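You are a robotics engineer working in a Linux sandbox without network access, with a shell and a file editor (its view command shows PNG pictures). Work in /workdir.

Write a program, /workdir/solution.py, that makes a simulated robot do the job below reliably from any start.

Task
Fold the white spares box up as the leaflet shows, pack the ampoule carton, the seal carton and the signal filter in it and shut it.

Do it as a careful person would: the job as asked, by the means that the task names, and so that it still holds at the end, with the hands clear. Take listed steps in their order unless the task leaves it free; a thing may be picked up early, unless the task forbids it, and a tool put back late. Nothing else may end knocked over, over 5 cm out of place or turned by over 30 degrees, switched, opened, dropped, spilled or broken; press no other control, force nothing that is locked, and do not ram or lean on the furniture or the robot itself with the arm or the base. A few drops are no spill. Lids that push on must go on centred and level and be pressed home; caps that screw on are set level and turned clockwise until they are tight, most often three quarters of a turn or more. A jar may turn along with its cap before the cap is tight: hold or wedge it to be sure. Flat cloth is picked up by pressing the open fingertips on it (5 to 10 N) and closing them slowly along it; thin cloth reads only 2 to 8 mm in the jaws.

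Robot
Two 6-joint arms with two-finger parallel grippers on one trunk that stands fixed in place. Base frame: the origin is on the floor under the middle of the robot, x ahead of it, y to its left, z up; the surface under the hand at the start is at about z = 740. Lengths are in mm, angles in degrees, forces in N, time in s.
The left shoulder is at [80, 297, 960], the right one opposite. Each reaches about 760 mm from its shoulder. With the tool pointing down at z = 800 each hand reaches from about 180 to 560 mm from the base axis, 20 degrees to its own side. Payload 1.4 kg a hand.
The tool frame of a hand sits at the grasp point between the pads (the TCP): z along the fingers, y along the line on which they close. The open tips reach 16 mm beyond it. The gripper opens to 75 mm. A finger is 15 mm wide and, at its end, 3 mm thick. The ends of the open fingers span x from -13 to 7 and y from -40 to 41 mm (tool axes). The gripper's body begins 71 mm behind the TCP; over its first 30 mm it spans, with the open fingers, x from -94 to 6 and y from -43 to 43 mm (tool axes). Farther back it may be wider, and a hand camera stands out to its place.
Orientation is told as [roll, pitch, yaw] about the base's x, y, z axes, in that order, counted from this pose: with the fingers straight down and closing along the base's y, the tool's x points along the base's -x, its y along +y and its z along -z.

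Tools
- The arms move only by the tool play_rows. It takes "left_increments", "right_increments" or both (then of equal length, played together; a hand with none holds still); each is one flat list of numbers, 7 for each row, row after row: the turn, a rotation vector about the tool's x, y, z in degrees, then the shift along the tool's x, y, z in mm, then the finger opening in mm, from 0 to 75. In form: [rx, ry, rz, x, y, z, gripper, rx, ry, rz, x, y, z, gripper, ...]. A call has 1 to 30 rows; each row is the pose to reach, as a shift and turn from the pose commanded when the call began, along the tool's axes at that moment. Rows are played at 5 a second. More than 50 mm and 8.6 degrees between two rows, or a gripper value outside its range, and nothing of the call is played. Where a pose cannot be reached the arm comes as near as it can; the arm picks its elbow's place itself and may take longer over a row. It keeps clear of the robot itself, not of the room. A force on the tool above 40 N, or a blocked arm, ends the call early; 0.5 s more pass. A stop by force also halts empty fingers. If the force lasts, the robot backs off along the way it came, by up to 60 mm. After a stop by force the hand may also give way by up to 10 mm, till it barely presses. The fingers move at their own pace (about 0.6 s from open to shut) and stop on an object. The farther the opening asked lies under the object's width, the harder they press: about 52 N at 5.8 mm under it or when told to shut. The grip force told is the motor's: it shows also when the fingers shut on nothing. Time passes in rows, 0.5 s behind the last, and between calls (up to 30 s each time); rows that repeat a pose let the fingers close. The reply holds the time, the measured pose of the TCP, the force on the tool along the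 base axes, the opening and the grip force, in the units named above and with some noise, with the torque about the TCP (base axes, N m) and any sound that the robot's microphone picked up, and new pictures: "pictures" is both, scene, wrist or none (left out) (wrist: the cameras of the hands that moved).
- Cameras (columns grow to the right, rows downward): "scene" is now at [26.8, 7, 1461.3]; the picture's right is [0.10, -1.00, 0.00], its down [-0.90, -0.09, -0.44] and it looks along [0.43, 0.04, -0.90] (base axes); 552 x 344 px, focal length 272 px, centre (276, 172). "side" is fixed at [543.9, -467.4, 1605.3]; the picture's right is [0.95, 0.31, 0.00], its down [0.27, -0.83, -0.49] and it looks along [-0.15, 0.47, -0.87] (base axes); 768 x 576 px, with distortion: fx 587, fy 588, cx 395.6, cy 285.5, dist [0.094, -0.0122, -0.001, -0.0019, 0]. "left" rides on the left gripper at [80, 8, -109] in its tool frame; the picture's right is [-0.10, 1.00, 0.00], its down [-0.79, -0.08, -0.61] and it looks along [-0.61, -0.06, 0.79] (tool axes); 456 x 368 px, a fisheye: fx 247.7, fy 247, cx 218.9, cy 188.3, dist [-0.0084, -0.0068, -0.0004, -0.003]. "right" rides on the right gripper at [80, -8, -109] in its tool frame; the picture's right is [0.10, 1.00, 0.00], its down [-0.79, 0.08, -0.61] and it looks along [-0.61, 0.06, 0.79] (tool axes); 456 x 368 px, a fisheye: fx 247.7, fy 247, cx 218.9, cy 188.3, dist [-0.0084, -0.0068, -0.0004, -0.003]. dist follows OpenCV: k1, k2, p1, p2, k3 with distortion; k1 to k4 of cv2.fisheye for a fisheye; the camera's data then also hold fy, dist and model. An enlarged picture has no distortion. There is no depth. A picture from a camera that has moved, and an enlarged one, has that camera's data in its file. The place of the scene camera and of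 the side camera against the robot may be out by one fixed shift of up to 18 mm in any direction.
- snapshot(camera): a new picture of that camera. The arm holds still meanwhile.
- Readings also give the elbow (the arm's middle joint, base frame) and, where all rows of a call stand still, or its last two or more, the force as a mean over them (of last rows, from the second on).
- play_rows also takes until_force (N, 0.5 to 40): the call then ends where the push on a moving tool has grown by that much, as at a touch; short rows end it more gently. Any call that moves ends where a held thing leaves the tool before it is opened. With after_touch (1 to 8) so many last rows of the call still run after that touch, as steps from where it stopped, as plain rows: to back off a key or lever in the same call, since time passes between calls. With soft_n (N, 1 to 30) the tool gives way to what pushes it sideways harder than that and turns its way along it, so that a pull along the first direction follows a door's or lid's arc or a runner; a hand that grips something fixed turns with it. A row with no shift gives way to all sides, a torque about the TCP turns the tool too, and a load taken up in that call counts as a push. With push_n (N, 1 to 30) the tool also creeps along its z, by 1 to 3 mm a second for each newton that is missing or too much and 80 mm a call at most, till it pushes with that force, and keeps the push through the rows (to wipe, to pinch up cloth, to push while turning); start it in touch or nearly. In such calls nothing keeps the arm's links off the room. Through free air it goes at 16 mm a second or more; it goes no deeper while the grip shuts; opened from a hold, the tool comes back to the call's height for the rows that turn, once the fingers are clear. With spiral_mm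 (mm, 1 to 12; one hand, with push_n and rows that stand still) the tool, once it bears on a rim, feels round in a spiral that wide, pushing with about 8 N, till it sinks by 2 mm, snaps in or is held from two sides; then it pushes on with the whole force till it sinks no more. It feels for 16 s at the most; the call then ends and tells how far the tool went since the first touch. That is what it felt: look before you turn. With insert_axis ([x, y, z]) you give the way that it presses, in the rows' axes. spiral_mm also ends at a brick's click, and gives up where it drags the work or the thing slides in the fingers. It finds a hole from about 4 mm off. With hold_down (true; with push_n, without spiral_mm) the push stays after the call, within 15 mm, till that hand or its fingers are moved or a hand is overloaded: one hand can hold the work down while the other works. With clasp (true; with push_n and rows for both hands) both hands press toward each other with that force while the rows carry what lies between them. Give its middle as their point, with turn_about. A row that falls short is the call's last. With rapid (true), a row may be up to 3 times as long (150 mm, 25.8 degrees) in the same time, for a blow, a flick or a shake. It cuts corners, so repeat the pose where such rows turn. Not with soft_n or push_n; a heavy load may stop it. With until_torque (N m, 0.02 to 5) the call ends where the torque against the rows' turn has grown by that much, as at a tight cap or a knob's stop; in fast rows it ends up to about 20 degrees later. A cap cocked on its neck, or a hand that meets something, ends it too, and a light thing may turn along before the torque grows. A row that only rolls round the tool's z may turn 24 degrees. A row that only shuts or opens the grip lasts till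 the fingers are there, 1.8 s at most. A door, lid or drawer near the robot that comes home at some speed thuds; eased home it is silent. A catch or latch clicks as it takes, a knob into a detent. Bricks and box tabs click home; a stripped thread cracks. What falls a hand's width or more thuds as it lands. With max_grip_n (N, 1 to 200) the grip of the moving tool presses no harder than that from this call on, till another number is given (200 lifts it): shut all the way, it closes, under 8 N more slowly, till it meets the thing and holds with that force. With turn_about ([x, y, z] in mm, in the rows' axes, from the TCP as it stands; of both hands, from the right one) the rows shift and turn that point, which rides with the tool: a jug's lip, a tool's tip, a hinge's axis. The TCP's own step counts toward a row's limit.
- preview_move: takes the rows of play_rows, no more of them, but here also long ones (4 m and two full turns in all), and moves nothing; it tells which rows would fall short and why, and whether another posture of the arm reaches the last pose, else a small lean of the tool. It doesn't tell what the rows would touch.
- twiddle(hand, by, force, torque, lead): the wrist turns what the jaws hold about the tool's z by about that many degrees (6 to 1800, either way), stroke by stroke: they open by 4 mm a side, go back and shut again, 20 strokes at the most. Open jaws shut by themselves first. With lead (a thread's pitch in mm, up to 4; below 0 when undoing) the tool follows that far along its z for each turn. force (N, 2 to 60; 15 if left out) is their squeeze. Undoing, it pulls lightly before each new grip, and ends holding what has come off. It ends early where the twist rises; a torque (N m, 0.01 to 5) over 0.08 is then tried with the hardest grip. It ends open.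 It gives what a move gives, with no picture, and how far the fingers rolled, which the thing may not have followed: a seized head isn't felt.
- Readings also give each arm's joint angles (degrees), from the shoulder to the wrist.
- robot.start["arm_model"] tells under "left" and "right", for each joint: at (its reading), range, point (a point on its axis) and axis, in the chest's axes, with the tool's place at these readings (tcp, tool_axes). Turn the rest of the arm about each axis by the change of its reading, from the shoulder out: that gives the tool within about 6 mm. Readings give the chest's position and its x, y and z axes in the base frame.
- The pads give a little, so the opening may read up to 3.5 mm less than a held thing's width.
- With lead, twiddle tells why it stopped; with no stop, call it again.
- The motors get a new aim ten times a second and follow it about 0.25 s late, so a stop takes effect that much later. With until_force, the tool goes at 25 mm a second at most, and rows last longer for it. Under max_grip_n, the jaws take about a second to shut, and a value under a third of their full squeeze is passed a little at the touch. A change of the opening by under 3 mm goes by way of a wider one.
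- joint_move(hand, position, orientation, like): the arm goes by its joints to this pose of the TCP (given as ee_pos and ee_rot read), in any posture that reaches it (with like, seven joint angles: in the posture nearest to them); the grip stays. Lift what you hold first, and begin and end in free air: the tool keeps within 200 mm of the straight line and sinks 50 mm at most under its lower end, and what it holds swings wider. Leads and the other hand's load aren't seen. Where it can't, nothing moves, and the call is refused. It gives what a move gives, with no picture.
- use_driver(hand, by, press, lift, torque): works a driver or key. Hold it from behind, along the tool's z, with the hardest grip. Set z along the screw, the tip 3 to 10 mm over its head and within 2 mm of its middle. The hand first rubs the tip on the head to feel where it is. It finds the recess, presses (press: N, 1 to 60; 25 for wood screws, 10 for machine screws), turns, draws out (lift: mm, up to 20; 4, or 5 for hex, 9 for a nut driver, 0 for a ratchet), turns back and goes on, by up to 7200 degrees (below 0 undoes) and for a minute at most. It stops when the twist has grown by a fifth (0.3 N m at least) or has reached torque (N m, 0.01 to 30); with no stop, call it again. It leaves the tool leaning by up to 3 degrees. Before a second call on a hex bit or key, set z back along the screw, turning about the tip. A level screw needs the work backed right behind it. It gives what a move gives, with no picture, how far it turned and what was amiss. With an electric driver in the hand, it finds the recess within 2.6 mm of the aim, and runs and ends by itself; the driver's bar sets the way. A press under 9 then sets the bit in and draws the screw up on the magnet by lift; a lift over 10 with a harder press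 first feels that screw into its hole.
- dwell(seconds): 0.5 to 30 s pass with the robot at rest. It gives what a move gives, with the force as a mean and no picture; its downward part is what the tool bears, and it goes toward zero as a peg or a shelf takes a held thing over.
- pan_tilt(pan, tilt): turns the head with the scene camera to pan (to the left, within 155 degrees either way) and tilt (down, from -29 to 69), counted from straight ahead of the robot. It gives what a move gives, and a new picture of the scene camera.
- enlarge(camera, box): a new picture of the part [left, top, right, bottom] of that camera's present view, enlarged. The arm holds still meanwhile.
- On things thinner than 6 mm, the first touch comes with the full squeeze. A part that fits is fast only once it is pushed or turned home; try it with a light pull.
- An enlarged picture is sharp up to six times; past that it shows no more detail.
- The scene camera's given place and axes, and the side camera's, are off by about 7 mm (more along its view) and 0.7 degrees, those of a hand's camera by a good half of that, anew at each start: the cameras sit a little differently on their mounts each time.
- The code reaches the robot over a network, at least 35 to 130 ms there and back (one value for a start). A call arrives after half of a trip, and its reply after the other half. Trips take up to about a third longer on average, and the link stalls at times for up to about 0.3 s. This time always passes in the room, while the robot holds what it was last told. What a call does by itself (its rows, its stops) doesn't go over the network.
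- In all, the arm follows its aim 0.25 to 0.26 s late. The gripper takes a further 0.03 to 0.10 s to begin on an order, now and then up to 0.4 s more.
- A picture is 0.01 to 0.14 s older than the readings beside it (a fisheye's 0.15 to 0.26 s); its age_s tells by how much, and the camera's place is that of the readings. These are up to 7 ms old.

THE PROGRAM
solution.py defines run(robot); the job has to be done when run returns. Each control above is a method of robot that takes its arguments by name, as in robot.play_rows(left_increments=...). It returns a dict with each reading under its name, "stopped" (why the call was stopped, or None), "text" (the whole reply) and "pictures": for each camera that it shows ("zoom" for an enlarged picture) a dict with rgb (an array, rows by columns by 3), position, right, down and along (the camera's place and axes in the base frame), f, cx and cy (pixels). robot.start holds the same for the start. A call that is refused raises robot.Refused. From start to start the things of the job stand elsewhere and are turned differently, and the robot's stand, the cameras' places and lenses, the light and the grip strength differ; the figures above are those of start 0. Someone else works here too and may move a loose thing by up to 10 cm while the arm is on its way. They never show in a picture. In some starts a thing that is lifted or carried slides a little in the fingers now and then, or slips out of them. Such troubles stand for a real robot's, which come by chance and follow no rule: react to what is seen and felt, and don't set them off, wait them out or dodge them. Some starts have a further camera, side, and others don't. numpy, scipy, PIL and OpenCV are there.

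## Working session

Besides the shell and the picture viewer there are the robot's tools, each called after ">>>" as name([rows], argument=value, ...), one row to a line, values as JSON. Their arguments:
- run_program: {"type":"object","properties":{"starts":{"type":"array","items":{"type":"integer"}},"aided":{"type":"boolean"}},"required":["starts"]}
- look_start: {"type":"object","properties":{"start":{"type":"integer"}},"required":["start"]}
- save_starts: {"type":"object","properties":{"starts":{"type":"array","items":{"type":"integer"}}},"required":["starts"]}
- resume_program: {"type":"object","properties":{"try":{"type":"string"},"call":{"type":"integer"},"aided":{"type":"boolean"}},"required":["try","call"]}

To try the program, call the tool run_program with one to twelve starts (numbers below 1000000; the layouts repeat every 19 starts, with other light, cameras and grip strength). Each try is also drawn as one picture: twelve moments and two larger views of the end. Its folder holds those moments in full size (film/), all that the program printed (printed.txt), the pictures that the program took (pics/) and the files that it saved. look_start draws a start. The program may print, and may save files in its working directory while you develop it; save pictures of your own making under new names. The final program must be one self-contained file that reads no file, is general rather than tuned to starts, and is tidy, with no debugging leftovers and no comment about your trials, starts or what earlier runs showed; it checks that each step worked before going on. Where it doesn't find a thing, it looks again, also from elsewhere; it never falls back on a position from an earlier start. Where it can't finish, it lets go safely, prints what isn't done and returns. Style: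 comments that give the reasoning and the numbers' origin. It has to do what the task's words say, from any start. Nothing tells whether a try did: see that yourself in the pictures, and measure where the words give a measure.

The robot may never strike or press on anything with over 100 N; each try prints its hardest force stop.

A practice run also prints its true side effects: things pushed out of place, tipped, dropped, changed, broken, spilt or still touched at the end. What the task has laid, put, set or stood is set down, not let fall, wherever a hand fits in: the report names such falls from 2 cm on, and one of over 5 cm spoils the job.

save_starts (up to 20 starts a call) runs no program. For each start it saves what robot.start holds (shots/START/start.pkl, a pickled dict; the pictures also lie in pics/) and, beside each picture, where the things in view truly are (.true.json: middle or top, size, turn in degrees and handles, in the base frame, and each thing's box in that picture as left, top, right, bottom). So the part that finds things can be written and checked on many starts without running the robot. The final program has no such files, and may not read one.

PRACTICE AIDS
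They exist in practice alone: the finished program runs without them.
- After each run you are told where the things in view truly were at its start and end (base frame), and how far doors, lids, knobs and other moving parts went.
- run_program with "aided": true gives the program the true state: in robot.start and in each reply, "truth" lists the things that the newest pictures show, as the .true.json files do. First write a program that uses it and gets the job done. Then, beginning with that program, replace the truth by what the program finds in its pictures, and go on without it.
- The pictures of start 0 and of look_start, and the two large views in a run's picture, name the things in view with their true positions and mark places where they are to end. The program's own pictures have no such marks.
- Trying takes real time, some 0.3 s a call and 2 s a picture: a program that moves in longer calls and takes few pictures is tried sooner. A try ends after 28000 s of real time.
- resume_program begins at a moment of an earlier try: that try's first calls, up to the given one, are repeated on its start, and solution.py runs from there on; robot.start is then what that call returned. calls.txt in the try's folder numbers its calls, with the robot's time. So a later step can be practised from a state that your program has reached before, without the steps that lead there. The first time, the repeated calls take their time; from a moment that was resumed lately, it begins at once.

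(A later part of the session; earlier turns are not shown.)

View /workdir/runs/053_start19/film.png

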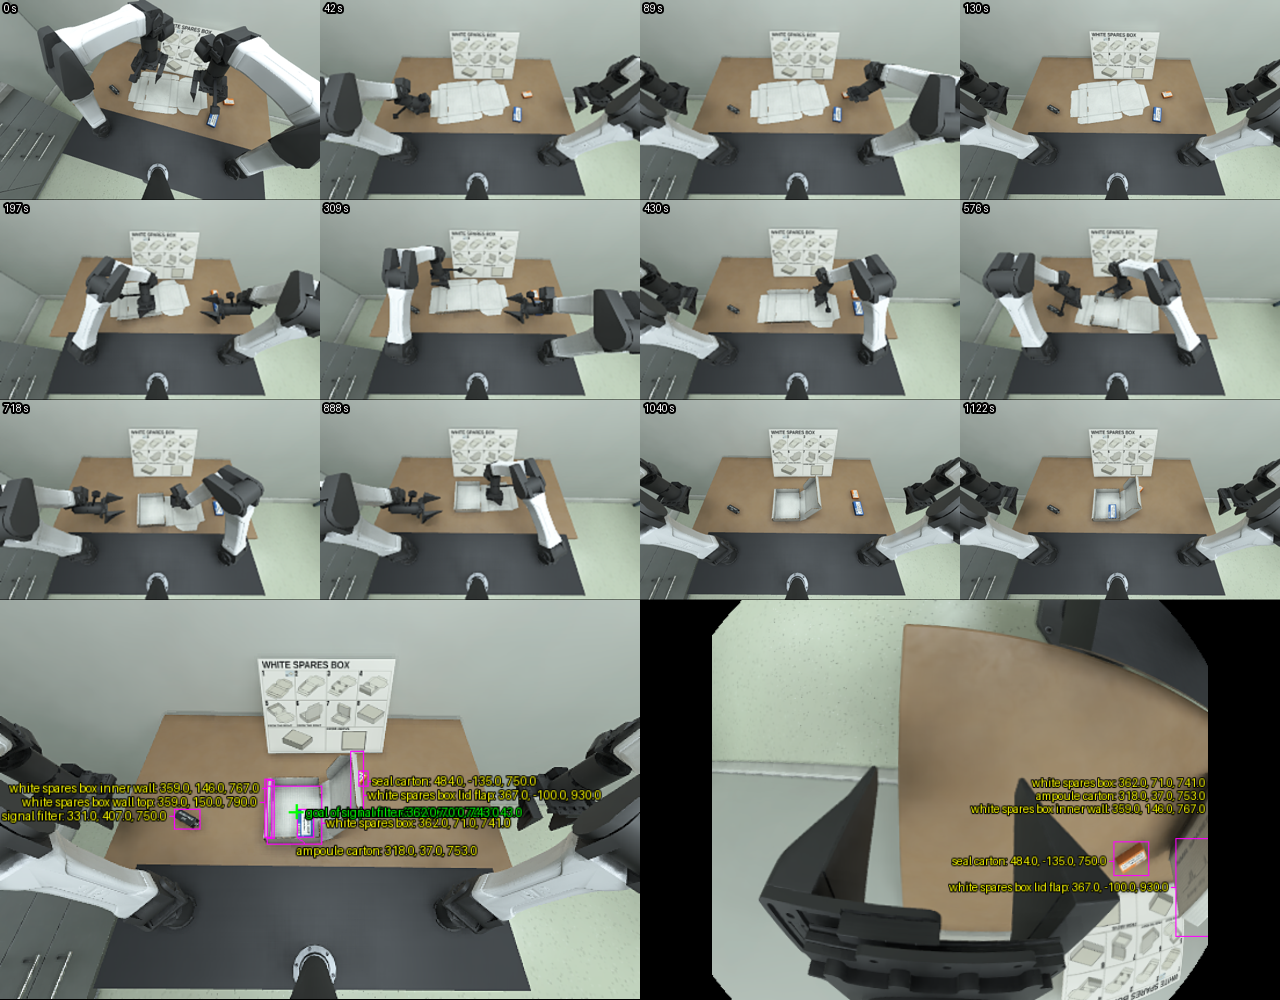

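```bash
cd /workdir && ls && wc -l src/*.py && cat mk
```

```text
ed.py
exp.py
exp_ear.py
exp_pinch.py
geo.py
l2
l3
ld.py
lg
lg2
lib.py
mk
mont.py
old
pics
rect.py
runs
sheet.py
shots
solution.py
src
start0
summ.py
sv.py
sv2.py
t.py
t2.py
t3.py
t_a.py
t_b.py
t_pv.py
t_ramp.py
t_sv.py
t_wig.py
   291 src/arm.py
   140 src/box.py
    90 src/dev.py
   180 src/find.py
   179 src/fold.py
   189 src/job.py
    59 src/kin.py
   249 src/move.py
   228 src/see.py
   323 src/steps.py
  1928 total
#!/usr/bin/env python3
# usage: mk [file.py...] [RUNNUMBER[/START]:mark[:stage]] [LAST=stage] [QUIET=1] [KEEP=1]
import sys,glob,base64,pickle,os
os.chdir('/workdir')
fs=[a for a in sys.argv[1:] if a.endswith('.py')]; res='RESUME = None\n'; opt=dict(LAST='',QUIET='',KEEP='')
for a in sys.argv[1:]:
    if '=' in a: k,v=a.split('='); opt[k]=v
    elif ':' in a:
        n,m,*stg=a.split(':'); n,_,st=n.partition('/'); d=glob.glob('runs/%03d_start%s'%(int(n),st or '*'))[0]; b=open(d+'/mark_%s.pkl'%m,'rb').read()
        res='RESUME = (%r, %r)\n'%(stg[0] if stg else m,base64.b64encode(b).decode()); print('try',d,'call',pickle.loads(b)['n'])
src=''.join(open(f).read() for f in ['src/%s.py'%n for n in open('src/ORDER').read().split()]+fs)+res+''.join('%s = %r\n'%kv for kv in opt.items())
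compile(src,'solution.py','exec'); open('solution.py','w').write(src)
```

```bash
cd /workdir && cat src/kin.py src/box.py src/arm.py
```

```text
"""Fold the white spares box, pack it and shut it."""
from contextlib import suppress
from dataclasses import dataclass, field, replace
from functools import partial
from itertools import product

import cv2
import numpy as np
from scipy.linalg import block_diag
from scipy.optimize import least_squares
from scipy.spatial.transform import Rotation as Rot

UP = np.array([0.0, 0.0, 1.0])
DOWN = np.diag([-1.0, 1.0, -1.0])        # the tool's axes with the fingers down and no yaw


class Trouble(Exception):
    """A step did not work."""


def rv(v):
    """The rotation matrix of a rotation vector in degrees."""
    return Rot.from_rotvec(np.array(v, float), degrees=True).as_matrix()


def to_rv(R):
    return Rot.from_matrix(R).as_rotvec(degrees=True)


def unit(v):
    v = np.asarray(v, float)
    return v / np.linalg.norm(v)


def sin(degrees):
    return np.sin(np.radians(degrees))


def cos(degrees):
    return np.cos(np.radians(degrees))


def cross(a, b):
    """np.cross for rows of three, without its overhead."""
    return a[..., [1, 2, 0]] * b[..., [2, 0, 1]] - a[..., [2, 0, 1]] * b[..., [1, 2, 0]]


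def apart(a, b):
    """How far two sets of points lie apart, seen from above; below 0 where their hulls overlap."""
    ways = np.arange(0, 360, 5)
    normals = np.array([cos(ways), sin(ways)])
    return ((b[:, :2] @ normals).min(0) - (a[:, :2] @ normals).max(0)).max()


def tool_axes(z, x):
    """The tool's axes from the way the fingers point and, roughly, the side that the hand camera is on."""
    z = unit(z)
    x = unit(x - z * np.dot(x, z))
    return np.column_stack([x, np.cross(z, x), z])


# ---------------------------------------------------------------- the box
# The blank in its own frame: u across, v from the front wall to the lid, w up from the card's middle plane.
# The outline was measured on rectified pictures of the flat blank.
TABLE, CARD = 740.0, 3.0


def both_halves(half):
    return half + [(-u, v) for u, v in half[::-1]]


def mirrored(points, su):
    return [(su * u, v) for u, v in points]


# name: (parent, a point of the crease, the way from the crease into the panel, outline)
PANELS = {
    'base': (None, (0, 0), (0, 1), both_halves([(101.5, -81.5), (101.5, -78), (101.5, 78), (101.5, 81.5)])),
    'front': ('base', (0, -81.5), (0, -1), both_halves([(101.5, -81.5), (103, -87), (103, -129.5), (99.5, -129.5)])),
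    'top': ('front', (0, -129.5), (0, -1), both_halves([(99.5, -129.5), (99.5, -136.5)])),
    'inner': ('top', (0, -136.5), (0, -1), both_halves([(99.5, -136.5), (96, -180.2), (72.5, -180.2), (71, -183.2),
                                                         (39, -183.2), (37.5, -180.2)])),
    'back': ('base', (0, 81.5), (0, 1), both_halves([(101.5, 81.5), (101.5, 129.5), (97.2, 129.5)])),
    'lid': ('back', (0, 129.5), (0, 1), both_halves([(97.2, 129.5), (97.2, 135.3), (97.2, 275.6), (97.2, 282.7), (92, 282.7)])),
    'flap': ('lid', (0, 282.7), (0, 1), both_halves([(92, 282.7), (80, 322.3)])),
}
for su, tag in ((-1, '-'), (1, '+')):
    PANELS['side' + tag] = ('base', (su * 101.5, 0), (su, 0), mirrored(
        [(101.5, -78), (104.5, -78), (148, -78), (149.5, -78), (149.5, 78), (148, 78), (104.5, 78), (101.5, 78)], su))
    PANELS['front ear' + tag] = ('side' + tag, (su * 126, -78), (0, -1), mirrored(
        [(104.5, -78), (104.5, -136.4), (137.5, -136.4), (148, -116), (148, -78)], su))
    PANELS['back ear' + tag] = ('side' + tag, (su * 126, 78), (0, 1), mirrored(
        [(104.5, 78), (104.5, 132.7), (137.5, 132.7), (148, 113), (148, 78)], su))
    PANELS['wing' + tag] = ('lid', (su * 97.2, 205), (su, 0), mirrored(
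        [(97.2, 135.3), (104.5, 136.7), (113, 142.2), (121, 150.7), (129, 162.9), (137.2, 179), (137.2, 260), (97.2, 275.6)], su))
SLOTS = [mirrored([(36.2, -76.7), (73.8, -76.7), (73.8, -71.9), (36.2, -71.9)], su) for su in (-1, 1)]
NAMES = list(PANELS)


def inside(outline, uv):
    """Which of the points lie within the outline (crossing number)."""
    a = np.array(outline, float)
    b = np.roll(a, -1, 0)
    u, v = uv[:, :1], uv[:, 1:2]
    with np.errstate(divide='ignore', invalid='ignore'):
        crossing = ((a[:, 1] > v) != (b[:, 1] > v)) & (u < a[:, 0] + (v - a[:, 1]) * (b[:, 0] - a[:, 0]) / (b[:, 1] - a[:, 1]))
    return crossing.sum(1) % 2 == 1


def edge_samples(step=4.0):
    """Points along all edges: panel, place, outward normal, and the panel beyond it (-1 at a cut edge)."""
    rows = []
    for i, (parent, _, _, outline) in enumerate(PANELS.values()):
        for loop, sign in [(outline, 1)] + [(slot, -1) for slot in SLOTS if parent is None]:
            a = np.array(loop, float)
            b = np.roll(a, -1, 0)
            sign *= np.sign(np.sum(a[:, 0] * b[:, 1] - a[:, 1] * b[:, 0]))
            for p, q in zip(a, b):
                n = int(np.linalg.norm(q - p) / step)
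                if n == 0:
                    continue
                out = sign * unit([q[1] - p[1], p[0] - q[0]])
                beyond = [j for j, other in enumerate(PANELS.values())
                          if j != i and inside(other[3], ((p + q) / 2 + 0.2 * out)[None])[0]]
                if not beyond or NAMES[beyond[0]] == parent:        # a crease is listed once, with its child panel
                    rows += [(i, *(p + (q - p) * (k + 0.5) / n), 0, *out, 0, beyond[0] if beyond else -1) for k in range(n)]
    rows = np.array(rows)
    return rows[:, 0].astype(int), rows[:, 1:4], rows[:, 4:7], rows[:, 7].astype(int)


EDGE_PANEL, EDGE_POINT, EDGE_OUT, EDGE_BEYOND = edge_samples()
# CARRIES[i, j]: panel i moves when crease j is folded.
CARRIES = np.eye(len(NAMES), dtype=bool)
for i, name in enumerate(NAMES[1:], 1):
    CARRIES[i] |= CARRIES[NAMES.index(PANELS[name][0])]


def moving_with(names):
    """Which panels move when one of these creases is folded."""
    return CARRIES[:, [NAMES.index(name) for name in names]].any(1)


class Box:
    """Where the box is and how far each crease is folded. Called with (u, v, height), it gives that point."""

    def __init__(self, x, y, yaw, angles=None):
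        self.o = np.array([x, y, TABLE], float)
        self.R = rv([0, 0, yaw])
        self.angle = dict(angles or dict.fromkeys(NAMES, 0.0))

    def __call__(self, u, v, h):
        return self.o + self.R @ np.array([u, v, h], float)

    @property
    def yaw(self):
        return np.degrees(np.arctan2(self.R[1, 0], self.R[0, 0]))

    @property
    def flip(self):
        """1 where u points away from the robot and the lid is on its left, -1 the other way round."""
        return 1 if self.R[0, 0] > 0 else -1

    def moved(self, dx, dy, turn):
        return Box(self.o[0] + dx, self.o[1] + dy, self.yaw + turn, self.angle)

    def local(self, p):
        return (p - self.o) @ self.R

    def copy(self, **angles):
        other = Box(0, 0, 0, {**self.angle, **angles})
        other.o, other.R = self.o.copy(), self.R.copy()
        return other

    def frames(self):
        """For each panel the turn and shift that take the flat blank to the room, and its crease's point and axis."""
        out = []
        for name, (parent, at, way, _) in PANELS.items():
            at, axis = np.array([*at, 0.0]), np.array([way[1], -way[0], 0.0])
            R, t = (self.R, self(0, 0, CARD / 2)) if parent is None else out[NAMES.index(parent)][:2]
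            fold = rv(axis * self.angle[name])
            out.append((R @ fold, t + R @ (at - fold @ at), t + R @ at, R @ axis))
        return [np.array(column) for column in zip(*out)]

    def footing(self):
        """The corners of the part that hands press on, and that needs the table under it."""
        return np.array([self(u, v, 0) for u in (-100, 100) for v in (-130, 200)])

    def distance(self, other):
        """How far the box would have to move to lie like another."""
        return np.linalg.norm(self.footing() - other.footing(), axis=1).max()

    def edges(self):
        """Points along all edges and creases."""
        R, t, _, _ = self.frames()
        return np.einsum('nij,nj->ni', R[EDGE_PANEL], EDGE_POINT) + t[EDGE_PANEL]

    def point(self, name, u, v, w=0.0):
        R, t, _, _ = self.frames()
        return R[NAMES.index(name)] @ [u, v, w] + t[NAMES.index(name)]


# ---------------------------------------------------------------- the arms
JOINTS = [0, 1, 3, 4, 5, 6]                         # the third of the seven readings is no joint
STIFFNESS = np.array([80.0, 80, 80, 12, 10, 10])    # N m/rad, from pressing on the table: command against reading
FLEX = np.array([0.03, 0.03, 0.05, 0.45, 0.5, 0.45])  # degrees per N m that a joint bends without its motor reading it
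TIP = np.array([0.0, 0.0, 16.0])                    # the fingers' end, in the tool frame
# What is unknown of an arm, and by how much: joint zeros, further flex under its own weight, shift and turn of its
# foot, shift and turn of its camera.
UNKNOWN = np.array([1, 1.5, 1, 4, 4, 4] + [0.01, 0.05, 0.1, 0.3, 0.4, 0.01] + [25, 25, 10, 0.5, 1.2, 1] + [4] * 3 + [0.5] * 3)
WORK = np.array([370.0, 0.0, TABLE])                # the foot's turn is counted about the middle of the work


@dataclass
class Pose:
    """Where a hand truly is to be, and the force that it is to exert there at the tool point `at`."""
    p: np.ndarray
    R: np.ndarray
    gap: float
    push: np.ndarray = field(default_factory=lambda: np.zeros(3))
    at: np.ndarray = field(default_factory=lambda: TIP)

    def but(self, **changes):
        return replace(self, **changes)

    def raised(self, height):
        return replace(self, p=self.p + height * UP, push=np.zeros(3))

    def toward(self, other, t):
        """Part of the way to another pose. The fingers go at once: they take small steps badly."""
        return Pose(self.p + t * (other.p - self.p), rv(t * to_rv(other.R @ self.R.T)) @ self.R, other.gap,
                    self.push + t * (other.push - self.push), self.at + t * (other.at - self.at))


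def touching(point, R, gap, at=TIP, push=(0, 0, 0)):
    """The pose that has the tool point `at` on this point."""
    at = np.array(at, float)
    return Pose(point - R @ at, R, gap, np.array(push, float), at)


def finger_points(gap, side):
    """Corners of one finger in the tool frame: 3 mm thick at its end, widening toward the gripper's body."""
    return np.array([(x, side * (gap / 2 + y), z) for x, y, z in [
        (6, 0, 16), (6, 3.5, 16), (-7, 0, 16), (-7, 3.5, 16), (6, 0, -70), (6, 24, -70), (-94, 0, -60), (-94, 22, -70)]])


def block(xs, ys, zs):
    return np.array([(x, y, z) for x in xs for y in ys for z in zs], float)


BODY = block((6, -94), (-63, 63), (-71, -160))      # as wide as the robot's own guard takes it to be
JAWS = block((6, -70), (-57, 57), (-20, -71))       # likewise
LENS = block((65, 95), (-23, 23), (-94, -124))
HAND = np.r_[BODY, JAWS, LENS]
PLATFORM = block((-200, 165), (-400, 400), (840,))      # the top of the robot's platform, from where its guard stops a hand


class Arm:
    """One arm: its kinematics, its errors as the hand camera shows them, its readings and its aim."""

    def __init__(self, name, start):
        model, chest = start['arm_model'][name], np.array(start['chest position'])
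        self.name, self.side = name, 1 if name == 'left' else -1
        self.q0, self.limits = np.array(model['at'])[JOINTS], np.array(model['range'])[JOINTS]
        self.points = np.array(model['point'])[JOINTS] + chest
        self.axes = np.array([unit(model['axis'][j]) for j in JOINTS])
        self.p0, self.R0 = model['tcp'] + chest, Rot.from_matrix(np.array(model['tool_axes']).T).as_matrix()
        self.skew = [np.cross(np.eye(3), axis) for axis in self.axes]
        # The arm lies in an upright plane; there its links are complex numbers (outward + i upward), the hand pointing down.
        centre = self.points[5] + self.axes[5] * ((self.points[4] - self.points[5]) @ self.axes[5])
        plane = np.cross(self.axes[1], UP) + 1j * UP
        self.wrist, self.shoulder = (centre - self.p0) @ self.R0, (self.points[1] - self.points[0]) @ plane
        self.links = np.diff(np.r_[self.points[1:4], [centre]] @ plane) * [1, 1, -1j / np.exp(1j * np.angle(self.R0[:, 2] @ plane))]
        self.sense = np.sign([self.axes[0] @ UP, 1, 1, 1, self.axes[4] @ plane.real, self.axes[5] @ self.R0[:, 2]])
        self.zero = np.zeros(6)
        self.zero = self.q0 - self.solve(self.p0, self.R0)[0]
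        self.error = np.zeros(len(UNKNOWN))
        self.read(start)
        self.sent = self.told                       # the commanded pose, in the robot's own reckoning
        self.goal, self.trim, self.in_step = Pose(self.p, self.R, 75), np.zeros(3), False
        view = View(start['pictures'][name])
        self.mount = (view.p - self.told[0]) @ self.told[1], self.told[1].T @ view.R

    def chain(self, q):
        """The tool's place and axes, and each joint's point and axis, at these joint angles."""
        R, t, points, axes = np.eye(3), np.zeros(3), [], []
        for K, axis, point, d in zip(self.skew, self.axes, self.points, np.radians(q - self.q0)):
            points.append(R @ point + t)
            axes.append(R @ axis)
            Q = np.eye(3) + np.sin(d) * K + (1 - np.cos(d)) * K @ K
            t, R = t + R @ (point - Q @ point), R @ Q
        return R @ self.p0 + t, R @ self.R0, np.array(points), np.array(axes)

    def solve(self, p, R):
        """Joint angles for a pose, and by how much (mm) the wrist is within the reach of upper arm and forearm."""
        upper, fore, last = self.links
        wrist = p + R @ self.wrist - self.points[0]
        bearing = np.arctan2(wrist[1], wrist[0])
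        out, across = np.array([np.cos(bearing), np.sin(bearing), 0]), np.array([-np.sin(bearing), np.cos(bearing), 0])
        pitch = np.arctan2(-R[:, 2] @ out, -R[2, 2])
        span = wrist @ out + 1j * wrist[2] - self.shoulder - last * np.exp(-1j * pitch)
        inner = np.arccos(np.clip((abs(span) ** 2 - abs(upper) ** 2 - abs(fore) ** 2) / (2 * abs(upper * fore)), -1, 1))
        elbow = inner + np.angle(fore / upper)
        shoulder = np.angle((upper + fore * np.exp(-1j * elbow)) / span)
        hinge = np.sin(pitch) * UP - np.cos(pitch) * out
        q = [bearing, shoulder, elbow, pitch - shoulder - elbow, np.arcsin(R[:, 2] @ across), np.arctan2(-hinge @ R[:, 1], hinge @ R[:, 0])]
        return self.sense * np.degrees(q) + self.zero, abs(upper) + abs(fore) - abs(span)

    def torques(self, q, force, at):
        """What a force on the tool point `at` does to the joints, and what the arm's own weight does (N m)."""
        p, R, points, axes = self.chain(q)
        masses = [(1, (points[1] + points[2]) / 2, 15), (2, (points[2] + points[3]) / 2, 12), (3, points[4], 6),
                  (5, p + R @ [-30, 0, -100], 9)]   # last joint that bears it, place, weight in N: rough guesses do
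        weight = sum(-cross(axes, place - points)[:, 2] * newtons * (np.arange(6) <= last) for last, place, newtons in masses)
        return cross(axes, p + R @ at - points) @ force / 1000, weight / 1000

    def truly(self, q, load, weight, error):
        """The tool's true pose at these readings."""
        p, R, _, _ = self.chain(q + error[:6] + error[6:12] * weight + FLEX * (weight + load))
        turn = rv(error[15:18])
        return WORK + turn @ (p - WORK) + error[12:15], turn @ R

    def camera(self, p, R, error):
        return p + R @ (self.mount[0] + error[18:21]), R @ rv(error[21:24]) @ self.mount[1]

    def joints(self, pose):
        """The joint command that brings about a pose and its push, and the reach that is left."""
        turn = rv(self.error[15:18])
        p = WORK + turn.T @ (pose.p - WORK - self.error[12:15])
        q, spare = self.solve(p, turn.T @ pose.R)
        load, weight = self.torques(q, -pose.push, pose.at)
        return q - self.error[:6] - self.error[6:12] * weight - FLEX * (weight + load) - np.degrees(load / STIFFNESS), spare

    def read(self, reply):
        key = self.name + '_'
        self.told = np.array(reply[key + 'ee_pos']), Rot.from_euler('xyz', reply[key + 'ee_rot'], degrees=True).as_matrix() @ DOWN
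        self.q = self.solve(*self.told)[0]
        self.force, self.gap, self.grip = np.array(reply[key + 'contact_force']), reply[key + 'finger_gap'], reply[key + 'grasp_force']
        self.load, self.weight = self.torques(self.q, self.force, np.zeros(3))
        self.load += self.chain(self.q)[3] @ reply[key + 'ft_torque']
        self.p, self.R = self.truly(self.q, self.load, self.weight, self.error)

    def point(self, at):
        return self.p + np.asarray(at, float) @ self.R.T

    def calibrate(self, sightings):
        """Fit the arm's errors to where its camera truly was: (joints, weight, place, axes, information) each."""
        # The model is good to about half a millimetre and 0.15 degrees, however good a picture is.
        floor = np.diag([0.5] * 3 + [0.15] * 3) ** 2
        scales = [np.linalg.cholesky(np.linalg.inv(np.linalg.inv(s[4] + 1e-3 * np.eye(6)) / 4 + floor)).T for s in sightings]

        def misses(error):
            out = [error / UNKNOWN]
            for (q, weight, p, R, _), scale in zip(sightings, scales):
                p1, R1 = self.camera(*self.truly(q, 0, weight, error), error)
                out.append(scale @ np.r_[p - p1, to_rv(R @ R1.T)])
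            return np.concatenate(out)

        result = least_squares(misses, self.error, loss='soft_l1', f_scale=2, x_scale=UNKNOWN, ftol=1e-3)
        self.error = result.x
        self.p, self.R = self.truly(self.q, self.load, self.weight, self.error)
        self.goal = Pose(self.p, self.R, self.goal.gap)
        return np.sqrt(np.mean(result.fun[len(UNKNOWN):].reshape(-1, 6) ** 2, 1))

    def park(self):
        """Beside the table's near corner, out of the scene camera's view of it."""
        return Pose(np.array([250.0, 520 * self.side, 930]), DOWN, self.goal.gap)


class Rig:
    """The robot, moved by true poses."""

    def __init__(self, robot):
        self.robot, self.clicks = robot, 0
        self.arms = [Arm(name, robot.start) for name in ('left', 'right')]

    def call(self, control, **arguments):
        try:
            reply = getattr(self.robot, control)(**arguments)
        except self.robot.Refused as refusal:
            raise Trouble('%s was refused: %s' % (control, refusal))
        self.clicks += sum(line.count('click') for line in reply['text'].splitlines() if line.startswith('heard'))
        if 'clock' in reply:
            for arm in self.arms:
                arm.read(reply)
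        return reply

    def other(self, arm):
        return self.arms[arm is self.arms[0]]

    def play(self, paths, **options):
        """Play a row for each pose, of one arm or of both together. Tells whether the rows ran to their end."""
        count = max(map(len, paths.values()))
        commands = {}
        for arm, path in paths.items():
            commands[arm] = [Pose(*arm.sent, arm.goal.gap)]
            for pose in path + path[-1:] * (count - len(path)):
                q = np.clip(arm.joints(pose.but(p=pose.p + arm.trim))[0], *arm.limits.T)
                commands[arm].append(Pose(*arm.chain(q)[:2], pose.gap))
            arm.goal = path[-1]
        rows = {arm: [] for arm in paths}
        for i in range(count):      # a row may be 50 mm and 8.6 degrees long
            pairs = {arm: path[i:i + 2] for arm, path in commands.items()}
            parts = 1 + int(max(max(np.linalg.norm(b.p - a.p) / 49, np.linalg.norm(to_rv(b.R @ a.R.T)) / 8.5) for a, b in pairs.values()))
            for arm, (a, b) in pairs.items():
                rows[arm] += [a.toward(b, (k + 1) / parts) for k in range(parts)]
        for first in range(0, max(map(len, rows.values())), 30):
            arguments = {}
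            for arm in paths:
                p, R = arm.sent
                part = rows[arm][first:first + 30]
                arguments[arm.name + '_increments'] = [float(x) for row in part for x in (*to_rv(R.T @ row.R), *(row.p - p) @ R, row.gap)]
                arm.sent = part[-1].p, part[-1].R
            reply = self.call('play_rows', **arguments, **options)
            if reply['stopped'] or 'out of reach' in reply['text']:
                for arm in paths:
                    arm.sent, arm.goal, arm.in_step = arm.told, Pose(arm.p, arm.R, arm.goal.gap), False
                return False
        return True

    @staticmethod
    def line(start, *poses, speed=120, spin=40):
        """Rows, five a second, that go through these poses at this speed (mm/s) and spin (degrees/s)."""
        rows = []
        for a, b in zip((start,) + poses, poses):
            count = int(max(np.linalg.norm(b.p - a.p) / speed, np.linalg.norm(to_rv(b.R @ a.R.T)) / spin) * 5 - 1e-6) + 1
            rows += [a.toward(b, (k + 1) / count) for k in range(count)]
        return rows

    def go(self, arm, *poses, speed=120, spin=40, **options):
        return self.play({arm: self.line(arm.goal, *poses, speed=speed, spin=spin)}, **options)

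    def must(self, arm, *poses, **options):
        if not self.go(arm, *poses, **options):
            raise Trouble('the %s hand was stopped on its way' % arm.name)

    def together(self, goals, speed, spin=15):
        """Both hands, each to its pose, so that they arrive at the same time."""
        count = max(len(self.line(arm.goal, pose, speed=speed, spin=spin)) for arm, pose in goals.items())
        if not self.play({arm: [arm.goal.toward(pose, (k + 1) / count) for k in range(count)] for arm, pose in goals.items()}):
            raise Trouble('the hands were stopped on their way')

    def settle(self, arm):
        """Friction leaves the hand a millimetre or three short; aim that much farther from now on."""
        arm.trim = arm.trim + np.clip(arm.goal.p - arm.p, -4, 4)

    def travel(self, arm, pose, height):
        """Up to a clear height, across, and down to a pose in free air."""
        arm.trim = np.zeros(3)
        start, end = arm.goal.raised(max(0, height - arm.goal.p[2])), pose.raised(max(0, height - pose.p[2]))
        rows = self.line(arm.goal, start, speed=200)
        if not arm.in_step:     # after a stop the commanded pose is unknown, and only a joint move sets it anew
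            self.play({arm: rows})
            arm.sent, rows = arm.told, []
            with suppress(Trouble):
                self.call('joint_move', hand=arm.name, position=arm.told[0].tolist(), like=np.insert(arm.q, 2, 0).tolist(),
                          orientation=Rot.from_matrix(arm.told[1] @ DOWN).as_euler('xyz', degrees=True).tolist())
                arm.in_step = True
        # The hand turns as its joints would, so that the wrist never has to pass its stop.
        (q0, _), (q1, _) = arm.joints(start), arm.joints(end)
        ways = [start.toward(end, t).but(R=arm.truly(q0 + t * (q1 - q0), 0, 0, arm.error)[1]) for t in (0.25, 0.5, 0.75)]
        rows += self.line(start, *ways, end, speed=230, spin=42) + self.line(end, pose, speed=200)
        if not self.play({arm: rows}):
            raise Trouble('the %s hand was stopped on its way' % arm.name)

    def cover(self, view, arm, margin):
        """Mark what an arm hides in a view."""
        for side in (-1, 1):
            view.hide(arm.point(finger_points(arm.gap, side)), margin)
        view.hide(arm.point(block((6, -30, -94), (-46, 46), (-71, -100))), margin)
        if np.linalg.norm(view.p - arm.point(arm.mount[0])) > 30:
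            view.hide(arm.point(np.r_[LENS, block((0, -75), (-30, 30), (-100, -200))]), margin)
            points = arm.chain(arm.q)[2]
            for a, b in zip(points[1:4], points[2:5]):
                view.hide(np.r_[a + block(*[(-50, 50)] * 3), b + block(*[(-50, 50)] * 3)], margin)

    def hand_view(self, arm, doubt, margin=5):
        """A picture of a hand's camera, placed by the calibrated arm."""
        view = View(self.call('snapshot', camera=arm.name)['pictures'][arm.name], doubt)
        view.p, view.R = arm.camera(arm.p, arm.R, arm.error)
        return self.covered(view, margin)

    def covered(self, view, margin):
        if view.fisheye is None:
            view.hide(PLATFORM, 4)
        for arm in self.arms:
            self.cover(view, arm, margin)
        return view

    def rest(self):
        self.call('dwell', seconds=0.5)     # a fisheye's picture is up to a quarter of a second old
```

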